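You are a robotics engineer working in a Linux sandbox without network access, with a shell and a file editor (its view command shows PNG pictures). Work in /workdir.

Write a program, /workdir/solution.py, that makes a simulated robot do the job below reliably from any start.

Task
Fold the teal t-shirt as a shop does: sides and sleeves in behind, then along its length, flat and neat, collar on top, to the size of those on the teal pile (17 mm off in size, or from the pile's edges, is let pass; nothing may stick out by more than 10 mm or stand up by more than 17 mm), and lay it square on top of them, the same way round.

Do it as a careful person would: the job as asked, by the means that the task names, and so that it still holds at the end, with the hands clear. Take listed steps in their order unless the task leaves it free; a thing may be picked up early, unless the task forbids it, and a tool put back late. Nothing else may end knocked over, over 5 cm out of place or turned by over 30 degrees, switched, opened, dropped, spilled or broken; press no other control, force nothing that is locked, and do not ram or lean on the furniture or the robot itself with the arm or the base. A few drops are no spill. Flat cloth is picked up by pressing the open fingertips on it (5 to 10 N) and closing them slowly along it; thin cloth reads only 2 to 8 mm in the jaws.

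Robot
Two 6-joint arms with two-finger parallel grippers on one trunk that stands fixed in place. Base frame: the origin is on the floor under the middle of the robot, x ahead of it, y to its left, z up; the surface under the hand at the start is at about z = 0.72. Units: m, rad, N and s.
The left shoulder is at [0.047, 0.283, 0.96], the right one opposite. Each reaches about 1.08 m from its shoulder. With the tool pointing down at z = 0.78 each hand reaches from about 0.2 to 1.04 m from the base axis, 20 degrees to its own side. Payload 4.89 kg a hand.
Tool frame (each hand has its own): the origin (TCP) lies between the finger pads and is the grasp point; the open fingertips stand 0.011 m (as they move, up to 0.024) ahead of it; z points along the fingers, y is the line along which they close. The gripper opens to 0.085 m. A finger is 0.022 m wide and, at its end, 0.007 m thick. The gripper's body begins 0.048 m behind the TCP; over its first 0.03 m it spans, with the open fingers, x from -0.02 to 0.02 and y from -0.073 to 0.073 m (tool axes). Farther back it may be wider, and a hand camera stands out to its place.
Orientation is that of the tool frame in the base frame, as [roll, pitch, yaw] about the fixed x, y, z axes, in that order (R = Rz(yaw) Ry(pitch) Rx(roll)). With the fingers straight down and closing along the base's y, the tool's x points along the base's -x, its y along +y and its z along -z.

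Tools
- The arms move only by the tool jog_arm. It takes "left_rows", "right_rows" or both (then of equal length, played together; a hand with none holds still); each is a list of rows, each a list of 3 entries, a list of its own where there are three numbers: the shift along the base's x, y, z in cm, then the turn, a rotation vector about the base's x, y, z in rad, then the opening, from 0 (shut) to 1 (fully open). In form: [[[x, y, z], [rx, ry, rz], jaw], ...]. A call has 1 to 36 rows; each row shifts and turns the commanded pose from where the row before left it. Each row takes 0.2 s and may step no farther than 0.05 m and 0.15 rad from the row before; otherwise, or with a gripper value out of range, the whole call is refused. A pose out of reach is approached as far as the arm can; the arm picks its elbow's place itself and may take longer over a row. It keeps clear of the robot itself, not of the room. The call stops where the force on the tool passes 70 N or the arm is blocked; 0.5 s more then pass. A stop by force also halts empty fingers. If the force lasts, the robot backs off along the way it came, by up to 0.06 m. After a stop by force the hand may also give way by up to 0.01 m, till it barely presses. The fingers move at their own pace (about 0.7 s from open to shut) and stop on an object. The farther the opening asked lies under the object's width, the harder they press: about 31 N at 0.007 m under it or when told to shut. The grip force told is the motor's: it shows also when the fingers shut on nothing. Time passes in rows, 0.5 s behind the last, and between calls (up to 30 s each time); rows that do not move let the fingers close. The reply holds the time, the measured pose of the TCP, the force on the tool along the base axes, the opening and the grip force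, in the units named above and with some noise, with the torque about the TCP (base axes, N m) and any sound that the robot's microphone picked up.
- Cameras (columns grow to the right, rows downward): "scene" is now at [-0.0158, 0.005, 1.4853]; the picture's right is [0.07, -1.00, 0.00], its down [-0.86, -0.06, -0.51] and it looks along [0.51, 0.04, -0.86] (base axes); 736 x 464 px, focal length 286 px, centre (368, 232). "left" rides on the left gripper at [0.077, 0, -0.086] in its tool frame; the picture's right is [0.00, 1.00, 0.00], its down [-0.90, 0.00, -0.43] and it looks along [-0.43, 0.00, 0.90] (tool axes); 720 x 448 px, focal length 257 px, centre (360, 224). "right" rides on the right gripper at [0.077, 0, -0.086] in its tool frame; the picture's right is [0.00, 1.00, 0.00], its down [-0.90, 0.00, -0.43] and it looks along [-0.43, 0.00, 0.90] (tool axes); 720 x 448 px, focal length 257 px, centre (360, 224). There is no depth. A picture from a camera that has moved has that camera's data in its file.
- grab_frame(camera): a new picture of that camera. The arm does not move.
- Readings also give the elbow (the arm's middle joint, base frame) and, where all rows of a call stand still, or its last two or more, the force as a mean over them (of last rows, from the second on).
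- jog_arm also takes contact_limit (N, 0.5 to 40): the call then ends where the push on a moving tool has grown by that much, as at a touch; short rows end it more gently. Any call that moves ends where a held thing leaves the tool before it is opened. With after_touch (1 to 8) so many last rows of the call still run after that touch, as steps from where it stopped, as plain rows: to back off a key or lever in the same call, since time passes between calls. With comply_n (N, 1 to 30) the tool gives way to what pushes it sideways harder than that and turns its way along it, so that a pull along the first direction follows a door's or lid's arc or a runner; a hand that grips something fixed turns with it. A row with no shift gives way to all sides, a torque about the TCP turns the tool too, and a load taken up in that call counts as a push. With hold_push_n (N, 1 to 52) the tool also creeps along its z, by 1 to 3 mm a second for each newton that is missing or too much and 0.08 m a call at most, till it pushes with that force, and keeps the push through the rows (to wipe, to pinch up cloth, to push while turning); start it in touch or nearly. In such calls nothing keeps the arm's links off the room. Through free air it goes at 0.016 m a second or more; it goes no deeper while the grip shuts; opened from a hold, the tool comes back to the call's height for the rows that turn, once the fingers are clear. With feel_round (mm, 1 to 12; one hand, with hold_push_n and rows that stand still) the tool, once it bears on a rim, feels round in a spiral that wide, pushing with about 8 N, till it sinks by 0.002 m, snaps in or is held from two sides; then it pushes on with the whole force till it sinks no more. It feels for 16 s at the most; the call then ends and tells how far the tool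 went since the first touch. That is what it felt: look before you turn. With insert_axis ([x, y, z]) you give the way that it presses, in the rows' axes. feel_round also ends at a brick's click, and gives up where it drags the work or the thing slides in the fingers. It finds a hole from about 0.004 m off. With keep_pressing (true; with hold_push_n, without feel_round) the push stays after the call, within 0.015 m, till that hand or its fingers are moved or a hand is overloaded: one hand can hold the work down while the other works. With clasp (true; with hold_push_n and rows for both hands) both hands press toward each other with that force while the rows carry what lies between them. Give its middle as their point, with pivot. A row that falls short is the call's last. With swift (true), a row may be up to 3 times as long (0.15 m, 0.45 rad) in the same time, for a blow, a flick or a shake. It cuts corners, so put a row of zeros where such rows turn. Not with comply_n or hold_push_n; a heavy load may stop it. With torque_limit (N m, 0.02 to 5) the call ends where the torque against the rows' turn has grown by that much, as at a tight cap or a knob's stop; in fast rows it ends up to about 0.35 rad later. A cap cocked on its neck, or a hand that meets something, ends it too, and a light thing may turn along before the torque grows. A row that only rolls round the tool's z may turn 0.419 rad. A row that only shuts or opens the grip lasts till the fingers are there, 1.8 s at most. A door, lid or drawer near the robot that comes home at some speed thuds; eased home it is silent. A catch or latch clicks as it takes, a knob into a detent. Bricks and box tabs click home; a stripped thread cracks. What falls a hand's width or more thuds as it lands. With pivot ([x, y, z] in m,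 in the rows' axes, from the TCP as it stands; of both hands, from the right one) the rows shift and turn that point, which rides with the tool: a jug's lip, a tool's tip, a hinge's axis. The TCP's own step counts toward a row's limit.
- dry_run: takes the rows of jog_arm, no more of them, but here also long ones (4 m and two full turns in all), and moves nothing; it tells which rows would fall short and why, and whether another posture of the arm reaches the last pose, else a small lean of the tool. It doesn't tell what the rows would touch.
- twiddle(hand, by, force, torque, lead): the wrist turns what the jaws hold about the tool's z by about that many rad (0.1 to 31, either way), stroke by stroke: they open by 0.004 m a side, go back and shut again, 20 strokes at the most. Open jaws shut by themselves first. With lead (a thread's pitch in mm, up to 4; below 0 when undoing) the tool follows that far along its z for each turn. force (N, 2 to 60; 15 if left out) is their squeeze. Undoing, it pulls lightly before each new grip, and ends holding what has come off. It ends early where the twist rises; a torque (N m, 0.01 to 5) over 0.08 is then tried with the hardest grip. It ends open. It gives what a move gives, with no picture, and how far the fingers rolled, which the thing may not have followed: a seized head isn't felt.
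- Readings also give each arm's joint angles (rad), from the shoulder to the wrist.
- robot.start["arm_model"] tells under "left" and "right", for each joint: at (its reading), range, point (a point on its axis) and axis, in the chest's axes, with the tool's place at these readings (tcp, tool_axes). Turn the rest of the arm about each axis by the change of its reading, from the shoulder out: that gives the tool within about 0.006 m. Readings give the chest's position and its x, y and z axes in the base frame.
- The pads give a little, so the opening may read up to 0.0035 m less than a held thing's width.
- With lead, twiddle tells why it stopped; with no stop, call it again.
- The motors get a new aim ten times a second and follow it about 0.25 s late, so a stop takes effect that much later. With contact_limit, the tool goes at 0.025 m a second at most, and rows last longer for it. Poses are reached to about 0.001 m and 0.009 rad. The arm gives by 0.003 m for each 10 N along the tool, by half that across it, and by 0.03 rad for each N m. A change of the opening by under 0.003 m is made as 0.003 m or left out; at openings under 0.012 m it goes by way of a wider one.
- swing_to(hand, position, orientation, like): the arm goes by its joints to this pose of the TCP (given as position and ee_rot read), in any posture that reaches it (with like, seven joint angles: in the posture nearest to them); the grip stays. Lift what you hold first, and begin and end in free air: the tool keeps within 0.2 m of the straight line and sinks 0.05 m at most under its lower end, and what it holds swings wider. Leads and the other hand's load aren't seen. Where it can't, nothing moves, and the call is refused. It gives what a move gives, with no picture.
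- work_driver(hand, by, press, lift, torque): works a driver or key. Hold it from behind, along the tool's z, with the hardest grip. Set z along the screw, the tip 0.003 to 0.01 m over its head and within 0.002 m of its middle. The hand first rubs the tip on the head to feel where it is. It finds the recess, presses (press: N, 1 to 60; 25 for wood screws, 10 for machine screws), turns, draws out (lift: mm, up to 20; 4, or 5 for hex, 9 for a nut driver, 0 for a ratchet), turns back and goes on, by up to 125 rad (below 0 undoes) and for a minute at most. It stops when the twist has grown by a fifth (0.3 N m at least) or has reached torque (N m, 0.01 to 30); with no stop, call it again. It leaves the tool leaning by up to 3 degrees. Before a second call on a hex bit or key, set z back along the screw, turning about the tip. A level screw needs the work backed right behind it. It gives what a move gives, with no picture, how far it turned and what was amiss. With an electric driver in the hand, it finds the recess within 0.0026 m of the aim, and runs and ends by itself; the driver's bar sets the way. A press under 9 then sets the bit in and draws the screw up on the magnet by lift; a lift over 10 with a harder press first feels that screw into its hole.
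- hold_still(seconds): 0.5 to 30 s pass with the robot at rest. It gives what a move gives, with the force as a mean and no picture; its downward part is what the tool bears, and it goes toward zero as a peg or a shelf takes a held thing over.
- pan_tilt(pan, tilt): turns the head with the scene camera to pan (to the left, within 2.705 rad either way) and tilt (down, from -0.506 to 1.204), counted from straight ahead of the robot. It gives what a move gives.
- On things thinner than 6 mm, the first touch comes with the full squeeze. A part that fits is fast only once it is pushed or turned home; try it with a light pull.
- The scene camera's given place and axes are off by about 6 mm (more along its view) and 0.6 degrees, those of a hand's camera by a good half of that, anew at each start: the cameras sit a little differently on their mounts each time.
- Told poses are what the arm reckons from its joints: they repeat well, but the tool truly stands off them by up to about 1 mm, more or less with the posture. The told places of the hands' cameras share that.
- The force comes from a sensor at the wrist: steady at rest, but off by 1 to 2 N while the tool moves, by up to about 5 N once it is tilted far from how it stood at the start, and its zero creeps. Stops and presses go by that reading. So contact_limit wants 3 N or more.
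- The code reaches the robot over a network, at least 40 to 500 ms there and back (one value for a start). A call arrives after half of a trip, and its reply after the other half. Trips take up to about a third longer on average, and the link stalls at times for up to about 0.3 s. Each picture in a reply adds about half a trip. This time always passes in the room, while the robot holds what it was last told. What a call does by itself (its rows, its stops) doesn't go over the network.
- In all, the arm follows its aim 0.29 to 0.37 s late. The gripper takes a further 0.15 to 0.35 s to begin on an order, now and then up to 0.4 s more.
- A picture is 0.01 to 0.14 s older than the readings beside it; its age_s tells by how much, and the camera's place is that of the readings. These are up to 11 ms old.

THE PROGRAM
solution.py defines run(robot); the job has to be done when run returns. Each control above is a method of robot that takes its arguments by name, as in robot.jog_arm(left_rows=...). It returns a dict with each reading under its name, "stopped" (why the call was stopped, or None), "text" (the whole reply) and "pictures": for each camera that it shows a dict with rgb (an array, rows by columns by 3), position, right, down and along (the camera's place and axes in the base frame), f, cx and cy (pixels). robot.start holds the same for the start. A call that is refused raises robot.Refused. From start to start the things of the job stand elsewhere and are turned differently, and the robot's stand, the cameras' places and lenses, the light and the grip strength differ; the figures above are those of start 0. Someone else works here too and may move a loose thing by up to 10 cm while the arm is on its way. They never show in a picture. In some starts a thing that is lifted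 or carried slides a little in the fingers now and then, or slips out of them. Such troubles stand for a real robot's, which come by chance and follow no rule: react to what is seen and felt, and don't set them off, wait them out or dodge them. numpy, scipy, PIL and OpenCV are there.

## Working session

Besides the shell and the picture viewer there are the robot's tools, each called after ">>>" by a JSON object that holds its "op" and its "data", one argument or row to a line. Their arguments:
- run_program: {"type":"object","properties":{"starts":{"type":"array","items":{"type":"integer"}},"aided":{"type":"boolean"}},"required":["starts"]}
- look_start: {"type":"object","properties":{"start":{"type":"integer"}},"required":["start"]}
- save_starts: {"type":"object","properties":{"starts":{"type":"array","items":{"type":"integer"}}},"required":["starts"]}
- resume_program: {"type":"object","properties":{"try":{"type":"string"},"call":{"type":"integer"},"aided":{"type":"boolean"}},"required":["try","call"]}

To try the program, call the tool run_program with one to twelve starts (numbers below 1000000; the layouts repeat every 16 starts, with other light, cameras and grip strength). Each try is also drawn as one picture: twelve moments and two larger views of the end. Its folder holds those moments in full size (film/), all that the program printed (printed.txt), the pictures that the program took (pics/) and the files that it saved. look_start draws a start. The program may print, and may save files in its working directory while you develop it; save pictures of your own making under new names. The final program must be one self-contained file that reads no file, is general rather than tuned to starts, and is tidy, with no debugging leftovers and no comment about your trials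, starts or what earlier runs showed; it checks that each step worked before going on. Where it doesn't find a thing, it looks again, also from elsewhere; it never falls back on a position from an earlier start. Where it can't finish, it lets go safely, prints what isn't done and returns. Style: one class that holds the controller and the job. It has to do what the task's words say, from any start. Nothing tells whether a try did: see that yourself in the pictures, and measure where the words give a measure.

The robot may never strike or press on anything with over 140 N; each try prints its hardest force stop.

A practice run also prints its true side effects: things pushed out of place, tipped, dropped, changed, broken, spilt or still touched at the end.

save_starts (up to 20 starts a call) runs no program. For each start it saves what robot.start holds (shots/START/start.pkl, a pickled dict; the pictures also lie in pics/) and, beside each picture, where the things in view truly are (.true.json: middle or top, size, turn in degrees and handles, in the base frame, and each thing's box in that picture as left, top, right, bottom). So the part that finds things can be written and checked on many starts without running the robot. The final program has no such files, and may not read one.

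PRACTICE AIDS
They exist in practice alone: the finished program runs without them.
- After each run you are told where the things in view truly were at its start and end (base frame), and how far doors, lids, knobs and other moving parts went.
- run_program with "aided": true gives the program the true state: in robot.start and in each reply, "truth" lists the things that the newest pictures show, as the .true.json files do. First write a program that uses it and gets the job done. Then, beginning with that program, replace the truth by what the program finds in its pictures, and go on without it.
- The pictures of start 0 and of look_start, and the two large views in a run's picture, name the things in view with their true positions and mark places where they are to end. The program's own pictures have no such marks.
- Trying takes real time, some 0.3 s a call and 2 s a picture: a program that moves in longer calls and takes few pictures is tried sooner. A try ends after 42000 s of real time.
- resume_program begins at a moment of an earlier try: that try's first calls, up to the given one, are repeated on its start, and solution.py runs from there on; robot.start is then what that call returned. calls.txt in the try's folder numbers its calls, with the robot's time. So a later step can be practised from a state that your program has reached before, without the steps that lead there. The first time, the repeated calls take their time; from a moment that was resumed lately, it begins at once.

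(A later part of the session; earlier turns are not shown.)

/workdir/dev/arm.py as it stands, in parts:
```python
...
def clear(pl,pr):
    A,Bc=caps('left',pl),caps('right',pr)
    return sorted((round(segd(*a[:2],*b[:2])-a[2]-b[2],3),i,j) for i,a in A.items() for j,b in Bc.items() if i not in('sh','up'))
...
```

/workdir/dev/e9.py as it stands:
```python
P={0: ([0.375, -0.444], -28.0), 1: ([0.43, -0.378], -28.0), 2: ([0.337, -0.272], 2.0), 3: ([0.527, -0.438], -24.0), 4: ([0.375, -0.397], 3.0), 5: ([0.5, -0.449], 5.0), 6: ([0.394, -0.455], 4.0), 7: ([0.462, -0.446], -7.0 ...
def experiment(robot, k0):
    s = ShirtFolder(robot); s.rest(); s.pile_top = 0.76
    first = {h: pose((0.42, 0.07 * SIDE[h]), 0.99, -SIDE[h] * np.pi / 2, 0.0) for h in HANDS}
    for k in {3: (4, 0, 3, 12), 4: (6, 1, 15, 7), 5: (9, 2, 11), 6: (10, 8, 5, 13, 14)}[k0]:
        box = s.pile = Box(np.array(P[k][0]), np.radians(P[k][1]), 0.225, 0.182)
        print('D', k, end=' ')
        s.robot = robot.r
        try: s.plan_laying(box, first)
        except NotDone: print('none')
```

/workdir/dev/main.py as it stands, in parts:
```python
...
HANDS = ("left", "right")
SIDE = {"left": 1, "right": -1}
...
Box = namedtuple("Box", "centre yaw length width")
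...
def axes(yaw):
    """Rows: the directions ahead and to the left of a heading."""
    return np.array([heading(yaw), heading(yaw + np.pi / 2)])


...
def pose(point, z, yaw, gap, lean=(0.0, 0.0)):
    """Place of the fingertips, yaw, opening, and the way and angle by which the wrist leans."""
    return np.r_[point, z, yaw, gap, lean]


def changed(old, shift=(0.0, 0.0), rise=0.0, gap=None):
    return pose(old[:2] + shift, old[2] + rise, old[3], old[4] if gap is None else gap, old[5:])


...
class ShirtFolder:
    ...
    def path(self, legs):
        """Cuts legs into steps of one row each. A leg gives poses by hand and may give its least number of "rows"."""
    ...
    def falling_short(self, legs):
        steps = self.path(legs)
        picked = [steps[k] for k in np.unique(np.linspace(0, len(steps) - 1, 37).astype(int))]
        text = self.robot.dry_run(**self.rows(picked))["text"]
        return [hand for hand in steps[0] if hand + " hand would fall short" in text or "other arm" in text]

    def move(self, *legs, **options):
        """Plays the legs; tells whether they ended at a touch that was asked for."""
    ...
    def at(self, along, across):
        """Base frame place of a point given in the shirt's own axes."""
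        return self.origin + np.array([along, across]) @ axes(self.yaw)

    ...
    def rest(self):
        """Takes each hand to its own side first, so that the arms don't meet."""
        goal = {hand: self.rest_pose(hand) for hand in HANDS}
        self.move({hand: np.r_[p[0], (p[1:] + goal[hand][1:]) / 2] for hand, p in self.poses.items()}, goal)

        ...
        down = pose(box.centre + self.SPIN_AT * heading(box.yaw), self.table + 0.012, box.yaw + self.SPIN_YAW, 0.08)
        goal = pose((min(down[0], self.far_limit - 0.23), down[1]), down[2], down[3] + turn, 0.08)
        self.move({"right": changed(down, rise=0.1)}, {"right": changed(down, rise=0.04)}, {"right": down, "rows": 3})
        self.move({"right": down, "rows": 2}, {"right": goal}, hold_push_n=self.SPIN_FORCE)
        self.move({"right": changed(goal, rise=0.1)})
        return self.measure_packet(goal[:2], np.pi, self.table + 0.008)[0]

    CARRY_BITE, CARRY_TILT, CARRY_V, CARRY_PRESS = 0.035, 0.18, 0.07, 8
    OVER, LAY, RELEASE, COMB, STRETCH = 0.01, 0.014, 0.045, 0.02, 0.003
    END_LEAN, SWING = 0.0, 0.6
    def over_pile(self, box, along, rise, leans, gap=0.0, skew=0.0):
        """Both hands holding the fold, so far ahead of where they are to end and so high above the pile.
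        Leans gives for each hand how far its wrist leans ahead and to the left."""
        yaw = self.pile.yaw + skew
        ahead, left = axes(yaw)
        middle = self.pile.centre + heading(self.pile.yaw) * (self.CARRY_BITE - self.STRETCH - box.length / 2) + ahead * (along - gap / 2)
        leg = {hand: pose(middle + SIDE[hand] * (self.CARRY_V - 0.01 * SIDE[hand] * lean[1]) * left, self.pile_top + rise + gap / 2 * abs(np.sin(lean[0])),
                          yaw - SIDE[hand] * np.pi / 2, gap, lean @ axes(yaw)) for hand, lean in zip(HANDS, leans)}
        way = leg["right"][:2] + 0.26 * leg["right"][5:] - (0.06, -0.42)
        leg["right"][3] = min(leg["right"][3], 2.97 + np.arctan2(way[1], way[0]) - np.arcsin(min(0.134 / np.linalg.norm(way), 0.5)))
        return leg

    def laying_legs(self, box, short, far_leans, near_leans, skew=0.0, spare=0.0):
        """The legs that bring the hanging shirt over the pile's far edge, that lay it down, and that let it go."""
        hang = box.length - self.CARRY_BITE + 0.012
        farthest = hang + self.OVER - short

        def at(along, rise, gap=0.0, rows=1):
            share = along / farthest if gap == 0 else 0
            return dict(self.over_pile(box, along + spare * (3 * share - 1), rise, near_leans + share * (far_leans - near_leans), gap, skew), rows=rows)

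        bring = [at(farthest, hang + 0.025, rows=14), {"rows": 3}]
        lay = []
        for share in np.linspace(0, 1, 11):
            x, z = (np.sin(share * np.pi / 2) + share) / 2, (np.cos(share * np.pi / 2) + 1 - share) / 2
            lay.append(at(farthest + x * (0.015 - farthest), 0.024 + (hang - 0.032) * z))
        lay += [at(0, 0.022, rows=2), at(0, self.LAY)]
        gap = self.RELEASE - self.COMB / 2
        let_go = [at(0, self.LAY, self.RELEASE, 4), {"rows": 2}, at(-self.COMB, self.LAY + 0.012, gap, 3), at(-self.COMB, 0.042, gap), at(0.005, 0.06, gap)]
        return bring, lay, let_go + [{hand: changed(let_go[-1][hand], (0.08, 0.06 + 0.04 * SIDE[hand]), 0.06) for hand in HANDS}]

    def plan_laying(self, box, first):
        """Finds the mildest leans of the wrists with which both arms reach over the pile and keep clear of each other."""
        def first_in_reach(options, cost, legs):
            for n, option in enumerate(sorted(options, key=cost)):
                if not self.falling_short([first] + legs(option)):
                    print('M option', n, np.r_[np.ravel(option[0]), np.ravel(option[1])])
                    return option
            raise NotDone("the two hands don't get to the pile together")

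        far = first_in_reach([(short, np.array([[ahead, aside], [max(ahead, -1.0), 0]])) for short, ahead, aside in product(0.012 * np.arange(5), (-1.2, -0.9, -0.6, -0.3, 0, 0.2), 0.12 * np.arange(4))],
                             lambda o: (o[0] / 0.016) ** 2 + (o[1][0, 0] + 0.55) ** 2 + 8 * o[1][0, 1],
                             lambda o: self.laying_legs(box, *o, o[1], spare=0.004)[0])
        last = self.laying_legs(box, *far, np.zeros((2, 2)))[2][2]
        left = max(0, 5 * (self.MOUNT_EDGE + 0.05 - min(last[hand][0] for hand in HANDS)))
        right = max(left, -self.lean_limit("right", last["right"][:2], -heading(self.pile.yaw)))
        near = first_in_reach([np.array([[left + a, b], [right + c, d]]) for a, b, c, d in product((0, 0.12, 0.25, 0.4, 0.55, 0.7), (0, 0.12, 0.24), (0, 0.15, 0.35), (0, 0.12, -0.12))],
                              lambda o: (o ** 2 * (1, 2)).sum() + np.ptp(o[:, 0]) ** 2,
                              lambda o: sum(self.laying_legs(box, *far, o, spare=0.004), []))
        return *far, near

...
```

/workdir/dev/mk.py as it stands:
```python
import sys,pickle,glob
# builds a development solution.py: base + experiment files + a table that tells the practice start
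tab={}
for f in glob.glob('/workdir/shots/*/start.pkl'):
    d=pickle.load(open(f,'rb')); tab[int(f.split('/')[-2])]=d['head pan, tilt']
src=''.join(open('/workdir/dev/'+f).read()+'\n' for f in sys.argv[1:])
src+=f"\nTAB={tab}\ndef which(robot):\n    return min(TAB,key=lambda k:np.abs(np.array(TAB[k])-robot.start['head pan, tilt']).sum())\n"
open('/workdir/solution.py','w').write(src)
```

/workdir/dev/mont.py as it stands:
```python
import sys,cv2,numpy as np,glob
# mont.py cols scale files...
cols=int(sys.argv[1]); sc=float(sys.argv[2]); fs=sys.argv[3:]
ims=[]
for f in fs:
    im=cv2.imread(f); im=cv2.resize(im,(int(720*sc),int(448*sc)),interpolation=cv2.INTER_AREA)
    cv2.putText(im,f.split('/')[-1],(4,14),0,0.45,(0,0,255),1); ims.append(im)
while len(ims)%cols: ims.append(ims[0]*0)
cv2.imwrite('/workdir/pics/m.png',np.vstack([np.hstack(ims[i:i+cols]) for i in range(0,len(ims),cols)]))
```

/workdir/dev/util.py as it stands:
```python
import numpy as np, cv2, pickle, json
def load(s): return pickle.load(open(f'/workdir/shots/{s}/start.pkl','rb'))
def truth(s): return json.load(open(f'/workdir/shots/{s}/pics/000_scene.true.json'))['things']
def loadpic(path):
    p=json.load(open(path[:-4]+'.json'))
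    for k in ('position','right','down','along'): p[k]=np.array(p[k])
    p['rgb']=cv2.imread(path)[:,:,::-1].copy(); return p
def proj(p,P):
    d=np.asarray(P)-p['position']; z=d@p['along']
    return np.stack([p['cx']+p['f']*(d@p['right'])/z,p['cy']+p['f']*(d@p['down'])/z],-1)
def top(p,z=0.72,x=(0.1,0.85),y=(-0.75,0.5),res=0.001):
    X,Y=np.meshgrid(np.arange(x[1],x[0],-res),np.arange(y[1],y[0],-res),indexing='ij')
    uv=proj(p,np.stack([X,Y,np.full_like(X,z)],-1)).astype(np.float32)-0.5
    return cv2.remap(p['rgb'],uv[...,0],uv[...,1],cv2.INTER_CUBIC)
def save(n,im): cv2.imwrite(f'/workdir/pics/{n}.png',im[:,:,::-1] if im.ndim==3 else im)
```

>>> {"op": "run_program", "data": {
  "starts": [0,1,2,3,4,6,8,9,10,12,13,15],
  "aided": true
}}

```text
start 0: the program ran to its end; ended at 173 s after 84 calls; force stops 0; side effects: none; picture: runs/022_start0/film.png
truly, at the start (base frame, m): teal t-shirt middle [0.498, -0.064, 0.722], its own corners (two of the hem, then the upper outer ends) [[0.261, -0.223, 0.722], [0.273, 0.11, 0.722], [0.622, 0.184, 0.723], [0.604, -0.32, 0.723]], the middle of its top edge [0.701, -0.071, 0.722], 100% lying open; folded teal t-shirt middle [0.375, -0.444, 0.751], turned -118.0 degrees; folded teal t-shirt middle [0.368, -0.446, 0.73], turned -121.0 degrees
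truly, at the end (base frame, m): teal t-shirt middle [0.36, -0.436, 0.774], its own corners (two of the hem, then the upper outer ends) [[0.479, -0.425, 0.771], [0.413, -0.524, 0.772], [0.412, -0.418, 0.773], [0.384, -0.494, 0.774]], the middle of its top edge [0.463, -0.492, 0.763], 30% lying open; folded teal t-shirt middle [0.375, -0.444, 0.751], turned -118.0 degrees; folded teal t-shirt middle [0.368, -0.446, 0.73], turned -121.0 degrees

start 1: the program ran to its end; ended at 204 s after 97 calls; force stops 0; side effects: none; picture: runs/022_start1/film.png
truly, at the start (base frame, m): teal t-shirt middle [0.454, 0.044, 0.722], its own corners (two of the hem, then the upper outer ends) [[0.225, -0.126, 0.722], [0.22, 0.206, 0.722], [0.564, 0.298, 0.723], [0.573, -0.206, 0.723]], the middle of its top edge [0.657, 0.048, 0.722], 100% lying open; folded teal t-shirt middle [0.43, -0.378, 0.751], turned -118.0 degrees; folded teal t-shirt middle [0.423, -0.38, 0.73], turned -120.0 degrees
truly, at the end (base frame, m): teal t-shirt middle [0.419, -0.372, 0.772], its own corners (two of the hem, then the upper outer ends) [[0.536, -0.368, 0.766], [0.483, -0.468, 0.773], [0.472, -0.351, 0.773], [0.437, -0.428, 0.777]], the middle of its top edge [0.52, -0.427, 0.763], 29% lying open; folded teal t-shirt middle [0.43, -0.378, 0.751], turned -118.0 degrees; folded teal t-shirt middle [0.423, -0.38, 0.73], turned -120.0 degrees

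start 2: the program ran to its end; ended at 214 s after 97 calls; force stops 0; side effects: none; picture: runs/022_start2/film.png
truly, at the start (base frame, m): teal t-shirt middle [0.482, 0.011, 0.722], its own corners (two of the hem, then the upper outer ends) [[0.275, -0.186, 0.722], [0.23, 0.144, 0.722], [0.562, 0.276, 0.723], [0.63, -0.224, 0.723]], the middle of its top edge [0.683, 0.038, 0.722], 100% lying open; folded teal t-shirt middle [0.337, -0.272, 0.751], turned -88.0 degrees; folded teal t-shirt middle [0.336, -0.28, 0.73], turned -91.0 degrees
truly, at the end (base frame, m): teal t-shirt middle [0.324, -0.274, 0.773], its own corners (two of the hem, then the upper outer ends) [[0.419, -0.213, 0.768], [0.423, -0.315, 0.769], [0.384, -0.239, 0.782], [0.373, -0.31, 0.778]], the middle of its top edge [0.436, -0.271, 0.763], 29% lying open; folded teal t-shirt middle [0.337, -0.272, 0.751], turned -88.0 degrees; folded teal t-shirt middle [0.336, -0.28, 0.73], turned -91.0 degrees

start 3: the program ran to its end; ended at 177 s after 86 calls; force stops 0; side effects: none; picture: runs/022_start3/film.png
truly, at the start (base frame, m): teal t-shirt middle [0.504, 0.003, 0.722], its own corners (two of the hem, then the upper outer ends) [[0.255, -0.136, 0.722], [0.293, 0.195, 0.722], [0.647, 0.241, 0.723], [0.589, -0.261, 0.723]], the middle of its top edge [0.706, -0.02, 0.722], 100% lying open; folded teal t-shirt middle [0.527, -0.438, 0.751], turned -114.0 degrees; folded teal t-shirt middle [0.521, -0.44, 0.73], turned -117.0 degrees
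truly, at the end (base frame, m): teal t-shirt middle [0.521, -0.438, 0.774], its own corners (two of the hem, then the upper outer ends) [[0.634, -0.434, 0.771], [0.587, -0.529, 0.767], [0.577, -0.429, 0.776], [0.547, -0.486, 0.774]], the middle of its top edge [0.627, -0.486, 0.763], 30% lying open; folded teal t-shirt middle [0.527, -0.438, 0.751], turned -114.0 degrees; folded teal t-shirt middle [0.521, -0.44, 0.73], turned -117.0 degrees

start 4: the program ran to its end; ended at 183 s after 86 calls; force stops 0; side effects: class tee is still touched; picture: runs/022_start4/film.png
truly, at the start (base frame, m): teal t-shirt middle [0.452, 0.02, 0.722], its own corners (two of the hem, then the upper outer ends) [[0.241, -0.173, 0.722], [0.203, 0.158, 0.722], [0.537, 0.284, 0.723], [0.596, -0.218, 0.723]], the middle of its top edge [0.653, 0.043, 0.722], 100% lying open; folded teal t-shirt middle [0.375, -0.397, 0.751], turned -87.0 degrees; folded teal t-shirt middle [0.375, -0.404, 0.73], turned -90.0 degrees
truly, at the end (base frame, m): teal t-shirt middle [0.363, -0.396, 0.772], its own corners (two of the hem, then the upper outer ends) [[0.46, -0.31, 0.77], [0.461, -0.443, 0.769], [0.396, -0.352, 0.771], [0.411, -0.437, 0.778]], the middle of its top edge [0.482, -0.391, 0.763], 30% lying open; folded teal t-shirt middle [0.375, -0.397, 0.751], turned -87.0 degrees; folded teal t-shirt middle [0.375, -0.404, 0.73], turned -90.0 degrees

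start 6: the program ran to its end; ended at 201 s after 93 calls; force stops 0; side effects: class tee is still touched; picture: runs/022_start6/film.png
truly, at the start (base frame, m): teal t-shirt middle [0.472, 0.02, 0.722], its own corners (two of the hem, then the upper outer ends) [[0.217, -0.107, 0.722], [0.27, 0.222, 0.722], [0.626, 0.25, 0.723], [0.545, -0.248, 0.723]], the middle of its top edge [0.672, -0.013, 0.722], 100% lying open; folded teal t-shirt middle [0.394, -0.455, 0.751], turned -86.0 degrees; folded teal t-shirt middle [0.396, -0.461, 0.73], turned -88.0 degrees
truly, at the end (base frame, m): teal t-shirt middle [0.383, -0.459, 0.773], its own corners (two of the hem, then the upper outer ends) [[0.468, -0.405, 0.779], [0.479, -0.503, 0.771], [0.42, -0.416, 0.779], [0.423, -0.497, 0.778]], the middle of its top edge [0.5, -0.446, 0.763], 28% lying open; folded teal t-shirt middle [0.394, -0.455, 0.751], turned -86.0 degrees; folded teal t-shirt middle [0.396, -0.461, 0.73], turned -88.0 degrees

start 8: the program ran to its end; ended at 205 s after 99 calls; force stops 0; side effects: none; picture: runs/022_start8/film.png
truly, at the start (base frame, m): teal t-shirt middle [0.483, 0.018, 0.722], its own corners (two of the hem, then the upper outer ends) [[0.225, -0.104, 0.722], [0.286, 0.224, 0.722], [0.642, 0.245, 0.723], [0.55, -0.251, 0.723]], the middle of its top edge [0.682, -0.019, 0.722], 100% lying open; folded teal t-shirt middle [0.419, -0.368, 0.751], turned -95.0 degrees; folded teal t-shirt middle [0.417, -0.381, 0.73], turned -98.0 degrees
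truly, at the end (base frame, m): teal t-shirt middle [0.411, -0.369, 0.773], its own corners (two of the hem, then the upper outer ends) [[0.515, -0.306, 0.772], [0.505, -0.439, 0.767], [0.456, -0.331, 0.784], [0.454, -0.415, 0.776]], the middle of its top edge [0.525, -0.378, 0.763], 30% lying open; folded teal t-shirt middle [0.419, -0.368, 0.751], turned -95.0 degrees; folded teal t-shirt middle [0.417, -0.381, 0.73], turned -98.0 degrees

start 9: the program ran to its end; ended at 218 s after 201 calls; force stops 0; side effects: class tee is still touched; picture: runs/022_start9/film.png
truly, at the start (base frame, m): teal t-shirt middle [0.434, -0.13, 0.722], its own corners (two of the hem, then the upper outer ends) [[0.24, -0.339, 0.722], [0.174, -0.012, 0.722], [0.497, 0.14, 0.723], [0.596, -0.354, 0.723]], the middle of its top edge [0.633, -0.09, 0.722], 100% lying open; folded teal t-shirt middle [0.36, -0.528, 0.751], turned -62.0 degrees; folded teal t-shirt middle [0.363, -0.539, 0.73], turned -65.0 degrees
truly, at the end (base frame, m): teal t-shirt middle [0.384, -0.518, 0.809], its own corners (two of the hem, then the upper outer ends) [[0.423, -0.439, 0.765], [0.46, -0.525, 0.766], [0.396, -0.468, 0.779], [0.421, -0.544, 0.779]], the middle of its top edge [0.47, -0.475, 0.742], 19% lying open; folded teal t-shirt middle [0.36, -0.528, 0.751], turned -62.0 degrees; folded teal t-shirt middle [0.363, -0.539, 0.73], turned -65.0 degrees; stop cap middle [0.402, -0.931, 0.738], turned -90.0 degrees; stop cap middle [0.348, -0.931, 0.738], turned -90.0 degrees; stop cap middle [0.294, -0.931, 0.738], turned -90.0 degrees; parts board middle [0.375, -0.963, 0.731], turned -90.0 degrees; felt brake washer middle [0.402, -0.988, 0.738], turned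 -90.0 degrees; felt brake washer middle [0.348, -0.988, 0.738], turned -90.0 degrees; felt brake washer middle [0.294, -0.988, 0.738], turned -90.0 degrees

start 10: the program ran to its end; ended at 213 s after 100 calls; force stops 0; side effects: none; picture: runs/022_start10/film.png
truly, at the start (base frame, m): teal t-shirt middle [0.502, -0.118, 0.722], its own corners (two of the hem, then the upper outer ends) [[0.235, -0.218, 0.722], [0.322, 0.104, 0.722], [0.679, 0.096, 0.723], [0.547, -0.391, 0.723]], the middle of its top edge [0.698, -0.171, 0.722], 100% lying open; folded teal t-shirt middle [0.427, -0.501, 0.751], turned -97.0 degrees; folded teal t-shirt middle [0.425, -0.516, 0.73], turned -100.0 degrees
truly, at the end (base frame, m): teal t-shirt middle [0.418, -0.499, 0.773], its own corners (two of the hem, then the upper outer ends) [[0.517, -0.443, 0.766], [0.513, -0.567, 0.769], [0.47, -0.468, 0.777], [0.462, -0.544, 0.776]], the middle of its top edge [0.534, -0.515, 0.763], 30% lying open; folded teal t-shirt middle [0.427, -0.501, 0.751], turned -97.0 degrees; folded teal t-shirt middle [0.425, -0.516, 0.73], turned -100.0 degrees

start 12: the program ran to its end; ended at 202 s after 86 calls; force stops 0; side effects: none; picture: runs/022_start12/film.png
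truly, at the start (base frame, m): teal t-shirt middle [0.484, -0.049, 0.722], its own corners (two of the hem, then the upper outer ends) [[0.231, -0.181, 0.722], [0.279, 0.149, 0.722], [0.634, 0.184, 0.723], [0.562, -0.315, 0.723]], the middle of its top edge [0.685, -0.078, 0.722], 100% lying open; folded teal t-shirt middle [0.459, -0.457, 0.751], turned -119.0 degrees; folded teal t-shirt middle [0.452, -0.459, 0.73], turned -122.0 degrees
truly, at the end (base frame, m): teal t-shirt middle [0.45, -0.455, 0.773], its own corners (two of the hem, then the upper outer ends) [[0.574, -0.437, 0.771], [0.51, -0.56, 0.773], [0.506, -0.45, 0.771], [0.478, -0.506, 0.767]], the middle of its top edge [0.549, -0.508, 0.763], 30% lying open; folded teal t-shirt middle [0.459, -0.457, 0.751], turned -119.0 degrees; folded teal t-shirt middle [0.452, -0.459, 0.73], turned -122.0 degrees

start 13: the program ran to its end; ended at 212 s after 97 calls; force stops 0; side effects: none; picture: runs/022_start13/film.png
truly, at the start (base frame, m): teal t-shirt middle [0.436, 0.13, 0.722], its own corners (two of the hem, then the upper outer ends) [[0.215, -0.05, 0.722], [0.195, 0.283, 0.722], [0.536, 0.389, 0.723], [0.566, -0.115, 0.723]], the middle of its top edge [0.639, 0.142, 0.722], 100% lying open; folded teal t-shirt middle [0.404, -0.307, 0.751], turned -111.0 degrees; folded teal t-shirt middle [0.399, -0.311, 0.73], turned -114.0 degrees
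truly, at the end (base frame, m): teal t-shirt middle [0.387, -0.305, 0.774], its own corners (two of the hem, then the upper outer ends) [[0.501, -0.287, 0.771], [0.45, -0.385, 0.773], [0.436, -0.287, 0.778], [0.417, -0.363, 0.78]], the middle of its top edge [0.491, -0.36, 0.763], 31% lying open; folded teal t-shirt middle [0.404, -0.307, 0.751], turned -111.0 degrees; folded teal t-shirt middle [0.399, -0.311, 0.73], turned -114.0 degrees

start 15: the program ran to its end; ended at 257 s after 177 calls; force stops 0; side effects: none; picture: runs/022_start15/film.png
truly, at the start (base frame, m): teal t-shirt middle [0.446, -0.1, 0.722], its own corners (two of the hem, then the upper outer ends) [[0.171, -0.177, 0.722], [0.286, 0.136, 0.722], [0.64, 0.097, 0.723], [0.466, -0.376, 0.723]], the middle of its top edge [0.636, -0.17, 0.722], 100% lying open; folded teal t-shirt middle [0.466, -0.547, 0.751], turned -113.0 degrees; folded teal t-shirt middle [0.46, -0.549, 0.73], turned -116.0 degrees
truly, at the end (base frame, m): teal t-shirt middle [0.453, -0.544, 0.774], its own corners (two of the hem, then the upper outer ends) [[0.565, -0.518, 0.785], [0.526, -0.633, 0.775], [0.509, -0.536, 0.782], [0.476, -0.585, 0.768]], the middle of its top edge [0.555, -0.592, 0.766], 30% lying open; folded teal t-shirt middle [0.466, -0.547, 0.751], turned -113.0 degrees; folded teal t-shirt middle [0.46, -0.549, 0.73], turned -116.0 degrees
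```

```bash
cd /workdir; python3 dev/s2.py 022; cd dev; python3 tv.py 022 4 0.0009 0.145 0.135 measure_packet:-1:0.775
```

```text
0 | {} | half -3/-2 | str 451x189 | pac 230x195 | pac 229x192 | top 744 756 753 794 | gap  3.2/6.1 7.0/7.7
1 | {} | half -4/-1 | str 452x187 | pac 227x191 | pac 227x190 | top 741 759 756 791 | gap  3.6/3.2 6.8/6.8
2 | {} | half -6/-4 | str 453x185 | pac 228x188 | pac 228x188 | top 745 753 754 794 | gap  6.9/5.3 7.9/8.3
3 | {} | half -5/-4 | str 455x190 | pac 228x190 | pac 226x190 | top 750 755 758 792 | gap  3.2/7.7 7.3/8.0
4 | {} | half -4/-2 | str 451x188 | pac 227x193 | pac 227x189 | !! #86 jog_arm experiment/lay_on_pile t=183.2 real=21<run_path>.NotDone: a move ended early: out of reach | top 744 753 751 | gap  6.7/6.3 6.3/8.1
6 | {} | half -4/-1 | str 451x189 | pac 228x193 | pac 229x190 | !! #93 jog_arm experiment/lay_on_pile t=200.5 real=21<run_path>.NotDone: a move ended early: out of reach | top 748 756 757 | gap  4.6/6.6 7.7/6.6
8 | {} | half -4/-1 | str 450x185 | pac 224x187 | pac 224x185 | top 743 755 753 793 | gap  5.6/8.0 8.0/6.9
9 | {} | half -5/-0 | str 452x185 | pac 230x189 | pac 230x188 | !! #201 jog_arm experiment/lay_on_pile t=217.9 real=1nd: the arm was blocked arm near the other arm; the commanded pose is now the measured one | top 748 754 753 | gap  7.5/8.5 6.7/7.3
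10 | {} | half -5/-2 | str 450x187 | pac 226x194 | pac 227x192 | top 747 759 753 791 | gap  3.3/7.7 8.4/7.9
12 | {} | half -4/-2 | str 452x189 | pac 225x194 | pac 226x193 | top 743 752 753 795 | gap  3.2/3.2 8.4/6.8
13 | {} | half -1/-1 | str 452x191 | pac 229x196 | pac 230x194 | top 741 761 755 794 | gap  6.8/3.6 6.8/6.8
15 | {} | half -6/-3 | str 453x190 | pac 223x199 | pac 225x196 | top 748 756 756 797 | gap  3.1/3.1 8.3/8.3
```

View /workdir/pics/t.png

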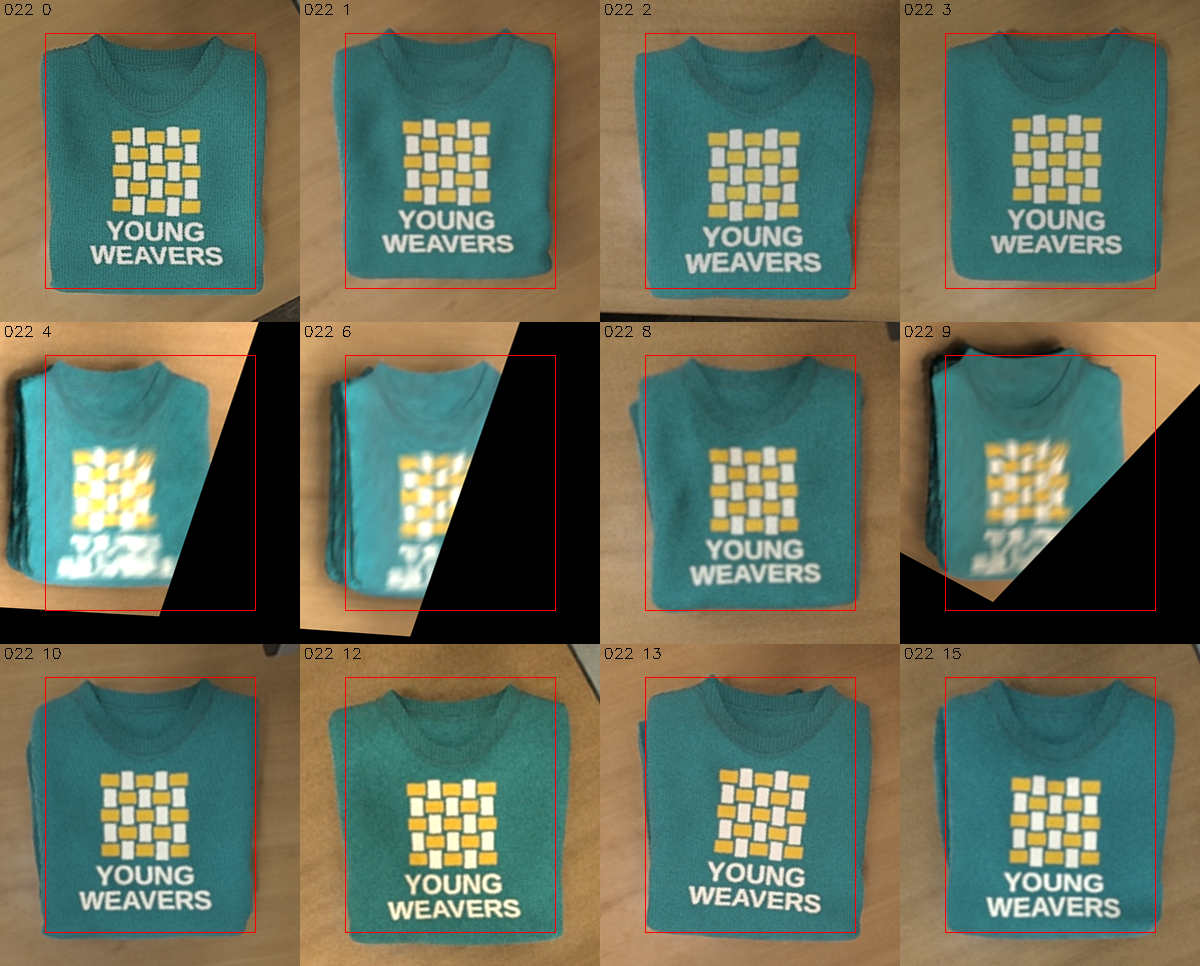

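```bash
cd /workdir; for k in 4 6 9; do grep -v TRUE runs/022_start$k/printed.txt | grep -E '^#|^M option' | grep -v dry_run | tail -9 | grep -v grab | cut -c1-250; tail -2 runs/022_start$k/calls.txt | cut -c1-300; done; grep TRUE runs/022_start12/printed.txt | tail -1
cat > dev/s3.py <<'EOF'
# spacing of the hem corners and of the cuffs through a run, and the end state in the pile's frame
import sys,glob,re,ast
sys.path.insert(0,'/workdir/dev')
from util import *
from main import axes
for d in sorted(glob.glob(f'/workdir/runs/{sys.argv[1]}*'),key=lambda d:int(re.findall(r'start(\d+)',d)[0])):
    L=open(d+'/printed.txt').read().split('\n'); k=int(d.split('start')[-1]); out=[]; last=None
    for i,l in enumerate(L):
        if ' grab_frame ' in l and 'TRUE' in L[i+1] and any(w in l for w in('measure_packet','measure_strip','lay_on_pile')):
            t=ast.literal_eval(L[i+1].split('TRUE ')[1]); oc=np.array(t['own_corners'])
            w='%.0f/%.0f'%(1e3*np.linalg.norm(oc[0]-oc[1]),1e3*np.linalg.norm(oc[2]-oc[3]))
            if not(' grab_frame ' in L[i-2]): out.append(w)
    p=truth(k%16)[1]; f=lambda x:((np.array(x)[...,:2]-p['centre'][:2])@axes(np.radians(p['yaw']+90)).T*1e3).round().astype(int).tolist()
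    print(k,' '.join(out),'| c',f(t['centre']),'corners',f(t['corners']),'hem',f(t['own_corners'][:2]),t['top_z'])
EOF
python3 dev/s3.py 022
```

```text
#80 jog_arm experiment/lay_on_pile t=176.6 real=1885  | l [0.4878, -0.3205, 1.0095] F[1.5, 0.0, 0.5] g0.0059 25.2 | r [0.4948, -0.461, 1.0081] F[0.0, 1.6, 2.8] g0.007 8.9
#83 jog_arm experiment/lay_on_pile t=180.4 real=2009  | l [0.2932, -0.3316, 0.799] F[-0.8, 0.4, 2.8] g0.0056 24.2 | r [0.3011, -0.471, 0.7981] F[0.6, 0.3, 2.2] g0.007 7.8
#86 jog_arm experiment/lay_on_pile t=183.2 real=2113  | l [0.2586, -0.3332, 0.8104] F[-0.5, 1.1, 0.4] g0.0348 0.1 | r [0.2638, -0.4736, 0.8126] F[0.1, 0.0, -1.4] g0.0352 0.1
85 180.6 s grab_frame
86 183.2 s jog_arm
#87 jog_arm experiment/lay_on_pile t=193.7 real=1919  | l [0.504, -0.3776, 1.0095] F[0.1, 1.0, -2.0] g0.0073 12.6 | r [0.5164, -0.5175, 1.0094] F[-0.7, 2.9, -1.0] g0.0063 17.8
#90 jog_arm experiment/lay_on_pile t=198.1 real=2069  | l [0.3057, -0.3925, 0.7989] F[-0.9, -1.3, 5.0] g0.0073 12.6 | r [0.3178, -0.5324, 0.7984] F[1.1, 1.3, 5.2] g0.0063 17.5
#93 jog_arm experiment/lay_on_pile t=200.5 real=2156  | l [0.2891, -0.3936, 0.798] F[-1.2, -0.8, 1.4] g0.0451 0.3 | r [0.2956, -0.5345, 0.7982] F[0.8, 1.0, 2.1] g0.0451 0.1
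92 198.7 s grab_frame
93 200.5 s jog_arm
#193 jog_arm lay_on_pile/pinch t=204.6 real=1464  | l [0.5613, -0.0205, 0.7488] F[0.1, -0.4, -0.4] g0.0493 0.2 | r [0.5673, -0.1606, 0.7488] F[0.1, -0.2, 0.4] g0.0493 0.5
#194 jog_arm lay_on_pile/pinch t=207.3 real=1557  | l [0.5395, -0.0216, 0.7519] F[1.9, -1.2, 6.5] g0.0067 27.4 | r [0.5459, -0.161, 0.751] F[2.0, 0.5, 6.4] g0.0073 22.8
#195 jog_arm experiment/lay_on_pile t=210.8 real=1689  | l [0.3882, -0.026, 1.0158] F[-0.1, -0.1, -1.3] g0.0065 27.0 | r [0.392, -0.1672, 1.0164] F[0.1, 0.9, 0.1] g0.0067 21.6
#198 jog_arm experiment/lay_on_pile t=215.3 real=1831  | l [0.4409, -0.4018, 1.0147] F[0.1, 0.6, -1.0] g0.0065 26.4 | r [0.5084, -0.5265, 1.0163] F[-0.1, 0.3, 0.1] g0.0067 21.4
#201 jog_arm experiment/lay_on_pile t=217.9 real=1909 stopped in row 9 (left hand): the arm was blocked (arm near the other arm); the commanded pose is now the measured one | l [0.3235, -0.4668, 0.9002] F[0.1, -1.4, -0.6] g0.0065 26.7 | r [0.3955, -0
200 215.6 s grab_frame
201 217.9 s jog_arm
   TRUE {'centre': [0.45, -0.455, 0.773], 'corners': [[0.584, -0.407, 0.78], [0.404, -0.328, 0.775], [0.319, -0.491, 0.782], [0.495, -0.592, 0.779]], 'top_z': 0.795, 'own_corners': [[0.574, -0.437, 0.771], [0.51, -0.56, 0.773], [0.506, -0.45, 0.771], [0.478, -0.506, 0.767]], 'lies_open': 0.3, 'neck': [0.549, -0.508, 0.763]}
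0 71/84 77/84 76/84 101/88 100/87 116/83 119/81 | c [-17, 0] corners [[91, 97], [-111, 92], [-118, -93], [94, -92]] hem [[83, 66], [71, -53]] 0.794
1 50/84 69/85 70/84 91/87 97/84 111/85 113/85 | c [-13, 0] corners [[91, 99], [-109, 88], [-109, -94], [95, -92]] hem [[89, 59], [89, -55]] 0.791
2 56/100 64/103 64/103 90/87 92/78 102/72 102/72 | c [-13, -2] corners [[90, -103], [90, 97], [-115, 86], [-117, -85]] hem [[84, 56], [84, -46]] 0.794
3 67/61 73/59 70/60 103/64 96/62 104/63 106/64 | c [-5, -2] corners [[100, 97], [-100, 90], [-100, -94], [98, -103]] hem [[96, 47], [92, -59]] 0.792
4 72/98 76/99 75/98 116/96 116/91 133/87 | c [-7, 1] corners [[103, -90], [97, 101], [-93, 88], [-92, -90]] hem [[90, 82], [84, -50]] 0.796
6 64/78 75/81 70/83 94/85 92/82 98/81 | c [-10, -3] corners [[96, -101], [99, 88], [-91, 89], [-90, -93]] hem [[79, 43], [80, -55]] 0.796
8 59/101 75/105 76/105 122/96 121/89 133/85 133/84 | c [-8, -2] corners [[94, 99], [-108, 83], [-103, -95], [98, -101]] hem [[90, 70], [92, -63]] 0.793
9 59/89 67/91 69/90 93/85 91/83 | c [130, -1] corners [[139, -95], [146, 84], [90, 80], [85, -86]] hem [[118, 49], [122, -42]] 1.011
10 68/92 77/93 63/93 105/91 105/84 124/76 124/76 | c [-9, 1] corners [[92, 99], [-108, 91], [-110, -91], [98, -101]] hem [[82, 69], [93, -55]] 0.791
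12 70/91 74/93 75/91 119/89 124/65 137/63 139/63 | c [-9, -3] corners [[85, 104], [-111, 86], [-106, -98], [97, -101]] hem [[91, 73], [95, -65]] 0.795
13 70/89 76/87 76/88 109/87 105/86 109/81 110/78 | c [-17, -4] corners [[93, 90], [-108, 90], [-120, -94], [87, -108]] hem [[83, 53], [71, -56]] 0.794
15 70/82 73/84 72/83 111/86 100/70 122/62 122/61 | c [-13, -2] corners [[88, 98], [-107, 90], [-112, -95], [87, -106]] hem [[80, 65], [89, -56]] 0.797
```

```bash
cd /workdir/dev; head -1 e7.py > e9.py; cat >> e9.py <<'EOF'
def experiment(robot, k0):
    s = ShirtFolder(robot); s.rest(); s.pile_top = 0.76; s.robot = robot.r
    first = {h: pose((0.42, 0.07 * SIDE[h]), 0.99, -SIDE[h] * np.pi / 2, 0.0) for h in HANDS}
    k = k0
    box = s.pile = Box(np.array(P[k][0]), np.radians(P[k][1]), 0.228, 0.182)
    plan = s.plan_laying(box, first)
    for slow in (1, 2, 4):
        s.move(first)
        print('D', k, slow)
        try:
            for legs in s.laying_legs(box, *plan):
                s.move(*[dict(l, rows=slow * l.get('rows', 1)) for l in legs])
            print('ok')
        except NotDone:
            print([l for l in s.reply['text'].split('\n') if 'reach' in l or 'stopped' in l], s.poses)
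            s.move({h: changed(s.poses[h], (0.08, 0.04 + 0.04 * SIDE[h]), 0.05) for h in HANDS})
EOF
cd ..; python3 dev/mk.py main.py trace.py e9.py
```

```text
(no output)
```

>>> {"op": "run_program", "data": {
  "starts": [4,6,9],
  "aided": true
}}

```text
start 4: the program ran to its end; ended at 87 s after 42 calls; force stops 0; side effects: none; picture: runs/023_start4/film.png
truly, at the start (base frame, m): teal t-shirt middle [0.452, 0.02, 0.722], its own corners (two of the hem, then the upper outer ends) [[0.241, -0.173, 0.722], [0.203, 0.158, 0.722], [0.537, 0.284, 0.723], [0.596, -0.218, 0.723]], the middle of its top edge [0.653, 0.043, 0.722], 100% lying open; folded teal t-shirt middle [0.375, -0.397, 0.751], turned -87.0 degrees; folded teal t-shirt middle [0.375, -0.404, 0.73], turned -90.0 degrees
truly, at the end (base frame, m): teal t-shirt middle [0.452, 0.02, 0.722], its own corners (two of the hem, then the upper outer ends) [[0.241, -0.173, 0.722], [0.203, 0.158, 0.722], [0.537, 0.284, 0.723], [0.596, -0.218, 0.723]], the middle of its top edge [0.653, 0.043, 0.722], 100% lying open; folded teal t-shirt middle [0.375, -0.397, 0.751], turned -87.0 degrees; folded teal t-shirt middle [0.375, -0.404, 0.73], turned -90.0 degrees

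start 6: the program ran to its end; ended at 90 s after 31 calls; force stops 0; side effects: none; picture: runs/023_start6/film.png
truly, at the start (base frame, m): teal t-shirt middle [0.472, 0.02, 0.722], its own corners (two of the hem, then the upper outer ends) [[0.217, -0.107, 0.722], [0.27, 0.222, 0.722], [0.626, 0.25, 0.723], [0.545, -0.248, 0.723]], the middle of its top edge [0.672, -0.013, 0.722], 100% lying open; folded teal t-shirt middle [0.394, -0.455, 0.751], turned -86.0 degrees; folded teal t-shirt middle [0.396, -0.461, 0.73], turned -88.0 degrees
truly, at the end (base frame, m): teal t-shirt middle [0.472, 0.02, 0.722], its own corners (two of the hem, then the upper outer ends) [[0.217, -0.107, 0.722], [0.27, 0.222, 0.722], [0.626, 0.25, 0.723], [0.545, -0.248, 0.723]], the middle of its top edge [0.672, -0.013, 0.722], 100% lying open; folded teal t-shirt middle [0.394, -0.455, 0.751], turned -86.0 degrees; folded teal t-shirt middle [0.396, -0.461, 0.73], turned -88.0 degrees; stop cap middle [0.452, -0.831, 0.738], turned -90.0 degrees; stop cap middle [0.506, -0.831, 0.738], turned -90.0 degrees; parts board middle [0.425, -0.863, 0.731], turned -90.0 degrees; felt brake washer middle [0.506, -0.888, 0.738], turned -90.0 degrees

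start 9: the program ran to its end; ended at 74 s after 109 calls; force stops 0; side effects: none; picture: runs/023_start9/film.png
truly, at the start (base frame, m): teal t-shirt middle [0.434, -0.13, 0.722], its own corners (two of the hem, then the upper outer ends) [[0.24, -0.339, 0.722], [0.174, -0.012, 0.722], [0.497, 0.14, 0.723], [0.596, -0.354, 0.723]], the middle of its top edge [0.633, -0.09, 0.722], 100% lying open; folded teal t-shirt middle [0.36, -0.528, 0.751], turned -62.0 degrees; folded teal t-shirt middle [0.363, -0.539, 0.73], turned -65.0 degrees
truly, at the end (base frame, m): teal t-shirt middle [0.434, -0.13, 0.722], its own corners (two of the hem, then the upper outer ends) [[0.24, -0.339, 0.722], [0.174, -0.012, 0.722], [0.497, 0.14, 0.723], [0.596, -0.354, 0.723]], the middle of its top edge [0.633, -0.09, 0.722], 100% lying open; folded teal t-shirt middle [0.36, -0.528, 0.751], turned -62.0 degrees; folded teal t-shirt middle [0.363, -0.539, 0.73], turned -65.0 degrees; stop cap middle [0.348, -0.931, 0.738], turned -90.0 degrees; stop cap middle [0.294, -0.931, 0.738], turned -90.0 degrees; parts board middle [0.375, -0.963, 0.731], turned -90.0 degrees; felt brake washer middle [0.402, -0.988, 0.738], turned -90.0 degrees; felt brake washer middle [0.348, -0.988, 0.738], turned -90.0 degrees; felt brake washer middle [0.294, -0.988, 0.738], turned -90.0 degrees
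```

```bash
cd /workdir; grep -h -v '^#' runs/023*/printed.txt | grep -v '^ *$' | cut -c1-700; grep -h 'M option' runs/022_start{4,6,9}/printed.txt
```

```text
M option 0 [ 0.  -0.6  0.  -0.6  0. ]
M option 24 [0.4  0.   0.3  0.12]
D 4 1
ok
D 4 2
ok
D 4 4
ok
M option 0 [ 0.  -0.6  0.  -0.6  0. ]
M option 13 [0.25 0.   0.15 0.12]
D 6 1
ok
D 6 2
ok
D 6 4
ok
M option 15 [0.   0.   0.12 0.   0.  ]
M option 77 [0.4  0.12 0.15 0.12]
D 9 1
['left hand out of reach, approached as far as the arm can: row 11 (row 11: the arm would meet the other arm; short by 0.014 m and 0.017 rad)', 'right hand out of reach, approached as far as the arm can: row 11 (row 11: the arm would meet the other arm; short by 0.014 m and 0.0 rad)', 'stopped in row 11 (left hand): the arm was blocked (arm near the other arm); the commanded pose is now the measured one'] {'left': array([ 0.29  , -0.4885,  0.8246, -1.0767,  0.    ,  0.2325,  0.2582]), 'right': array([ 0.3533, -0.6127,  0.824 ,  2.0558,  0.    ,  0.0615,  0.1412])}
D 9 2
['right hand out of reach, approached as far as the arm can: row 19 (row 19: the arm would meet the other arm; short by 0.01 m and 0.0 rad)'] {'left': array([ 0.2843, -0.4906,  0.818 , -1.0816,  0.    ,  0.2415,  0.2636]), 'right': array([ 0.3553, -0.6088,  0.8271,  2.0589,  0.    ,  0.062 ,  0.1396])}
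D 9 4
['left hand out of reach, approached as far as the arm can: row 4 (row 4: the arm would meet the other arm; short by 0.003 m and 0.0 rad)'] {'left': array([ 0.279 , -0.4914,  0.8092, -1.0767,  0.    ,  0.2496,  0.2724]), 'right': array([ 0.3432, -0.6187,  0.8061,  2.0611,  0.    ,  0.0699,  0.1601])}
M option 0 [ 0.  -0.6  0.  -0.6  0. ]
M option 1 [0.25 0.   0.3  0.  ]
M option 0 [ 0.  -0.6  0.  -0.6  0. ]
M option 8 [0.12 0.12 0.14 0.12]
M option 15 [0.   0.   0.12 0.   0.  ]
M option 86 [ 0.12  0.24  0.35 -0.12]
```

```bash
cd /workdir/dev; python3 - <<'EOF' | sed 's/np.float64//g'
from arm import *
for l,r in (([0.279,-0.4914,0.8092,-1.0767,0.,0.2496,0.2724],[0.3432,-0.6187,0.8061,2.0611,0.,0.0699,0.1601]),([0.29,-0.4885,0.8246,-1.0767,0.,0.2325,0.2582],[0.3533,-0.6127,0.824,2.0558,0.,0.0615,0.1412]),
 ([0.253,-0.3332,0.789,-1.52,0.035,0.25,0.01],[0.257,-0.4736,0.791,1.62,0.035,0.3,0.015]),([0.286,-0.396,0.777,-1.5,0.045,0.11,0.13],[0.293,-0.537,0.777,1.64,0.045,0.13,0.13]),([0.3235,-0.471,0.877,-1.08,0,-0.02,0.21],[0.39,-0.592,0.877,2.06,0,0.22,0.04])):
    print(clear(np.array(l),np.array(r))[:5])
EOF
python3 - <<'EOF'
import pickle,numpy as np
np.set_printoptions(precision=3,suppress=True)
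d=pickle.load(open('/workdir/shots/9/start.pkl','rb'))
import json; print(json.dumps(d['arm_model']['right'])[:1500]); print(d['right_elbow'])
EOF
```

```text
[((0.003), 'w3', 'w2'), ((0.004), 'w2', 'w2'), ((0.012), 'w3', 'w1'), ((0.013), 'w2', 'w1'), ((0.029), 'gr', 'w2')]
[((0.004), 'w2', 'w2'), ((0.004), 'w3', 'w2'), ((0.013), 'w2', 'w1'), ((0.014), 'w3', 'w1'), ((0.033), 'gr', 'w2')]
[((0.016), 'w2', 'w2'), ((0.02), 'w3', 'w2'), ((0.024), 'w2', 'w1'), ((0.027), 'w3', 'w1'), ((0.038), 'gr', 'sh')]
[((0.007), 'w2', 'w2'), ((0.008), 'w3', 'w2'), ((0.014), 'w2', 'w1'), ((0.016), 'w3', 'w1'), ((0.025), 'w2', 'sh')]
[((0.017), 'w2', 'w2'), ((0.026), 'w3', 'w2'), ((0.028), 'w2', 'w1'), ((0.034), 'w2', 'up'), ((0.038), 'w3', 'w1')]
{"at": [-0.25499, -0.06981, 0.0, 2.04675, 1.97711, 1.5708, -0.25534], "range": [[-2.96706, 2.96706], [-1.65806, 1.95477], [0.0, 0.0], [0.03491, 2.86234], [-1.15192, 4.76475], [-2.96706, 2.96706], [-3.05433, 3.05433]], "point": [[0.06, -0.42, 0.0], [0.0948, -0.2865, 0.0], [0.0948, -0.2865, 0.0], [0.0331, -0.4057, 0.424], [0.3815, -0.4966, 0.2691], [0.4136, -0.3737, 0.2691], [0.5104, -0.3989, 0.1692]], "axis": [[0.0, 0.0, 1.0], [0.2522, 0.9677, 0.0], [0.0, 0.0, 0.0], [0.2522, 0.9677, 0.0], [-0.2522, -0.9677, 0.0], [-0.9677, 0.2522, -0.0003], [0.0003, 0.0, -1.0]], "slides": [false, false, false, false, false, false, false], "tcp": [0.5104, -0.3989, 0.0271], "tool_axes": [[-1.0, -0.0003, -0.0003], [-0.0003, 1.0, 0.0], [0.0003, 0.0, -1.0]]}
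[0.0329, -0.406, 1.384]
```

```bash
cd /workdir; ls runs/022_start9/film | tail -4; python3 dev/mont.py 2 0.9 $(ls runs/022_start9/film/*.png | tail -3 | head -1) $(ls runs/022_start4/film/*.png | tail -3 | head -1)
```

```text
08_151s.png
09_172s.png
10_205s.png
11_218s.png
```

View /workdir/pics/m.png

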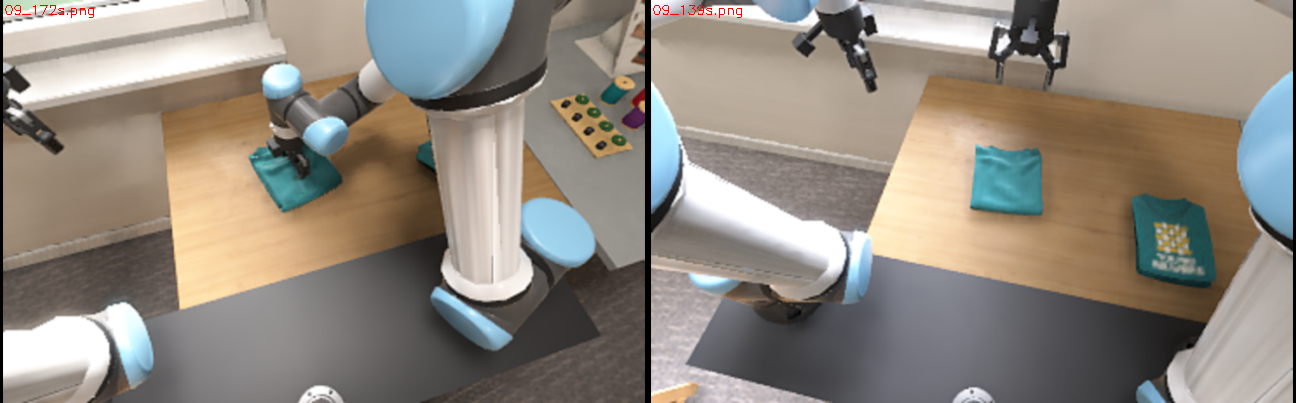

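```bash
cd /workdir/dev; python3 - <<'EOF'
s=open('main.py').read()
s=s.replace("lay.append(at(farthest + x * (0.015 - farthest), 0.024 + (hang - 0.032) * z))","lay.append(at(farthest + x * (0.015 - farthest), 0.024 + (hang - 0.032) * z, rows=1 + (share > 0.55)))")
s=s.replace("""                if not self.falling_short([first] + legs(option)):
""","""                if not any(self.falling_short([first] + [dict(leg, right=changed(leg["right"], nearer)) for leg in legs(option) if "right" in leg])
                           for nearer in (0.025 * axes(self.pile.yaw)[1], 0)):
""")
s=s.replace("pose(middle + SIDE[hand] * (self.CARRY_V - 0.01 * SIDE[hand] * lean[1]) * left,","pose(middle + 0.015 * max(lean[0], 0) * ahead + (SIDE[hand] * self.CARRY_V - 0.01 * lean[1]) * left,")
s=s.replace("0.045, 0.02, 0.003","0.045, 0.02, 0.001")
s=s.replace("(0, 0.15, 0.35), (0, 0.12, -0.12))]","(0, 0.15, 0.35), (0, -0.12, -0.24))]")
s=s.replace("at(-self.COMB, 0.042, gap), at(0.005, 0.06, gap)]","at(-self.COMB, 0.042, gap), at(0.005, 0.06, gap, 2)]")
s=s.replace("(0.08, 0.06 + 0.04 * SIDE[hand]), 0.06) for hand in HANDS}]","(0.08, 0.06 + 0.04 * SIDE[hand]), 0.06) for hand in HANDS} | {\"rows\": 6}]")
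open('main.py','w').write(s)
EOF
head -1 e7.py > e9.py; cat >> e9.py <<'EOF'
def experiment(robot, k0):
    s = ShirtFolder(robot); s.rest(); s.pile_top = 0.76; s.robot = robot.r
    rng = np.random.default_rng(k0)
    first = {h: pose((0.42, 0.07 * SIDE[h] - 0.03), 0.99, -SIDE[h] * np.pi / 2, 0.0) for h in HANDS}
    for k in {3: (4, 0, 3, 12, 4, 4, 0), 4: (6, 1, 15, 7, 6, 6, 15), 5: (9, 2, 11, 9, 9, 2), 6: (10, 8, 5, 13, 14, 10, 10, 8, 7)}[k0]:
        box = s.pile = Box(np.array(P[k][0]) + rng.uniform(-0.004, 0.004, 2), np.radians(P[k][1] + rng.uniform(-1.5, 1.5)), rng.uniform(0.222, 0.232), 0.182)
        print('D', k)
        try:
            plan = s.plan_laying(box, first)
            s.move(first)
            for legs in s.laying_legs(box, *plan):
                s.move(*legs)
            s.rest()
            print('ok')
        except NotDone as e:
            print(e, [l for l in s.reply['text'].split('\n') if 'reach' in l or 'stopped' in l], s.poses)
            s.move({h: changed(s.poses[h], (0.08, 0.04 + 0.04 * SIDE[h]), 0.05) for h in HANDS}); s.rest()
EOF
cd ..; python3 dev/mk.py main.py trace.py e9.py; python3 --version
```

```text
Python 3.13.15
```

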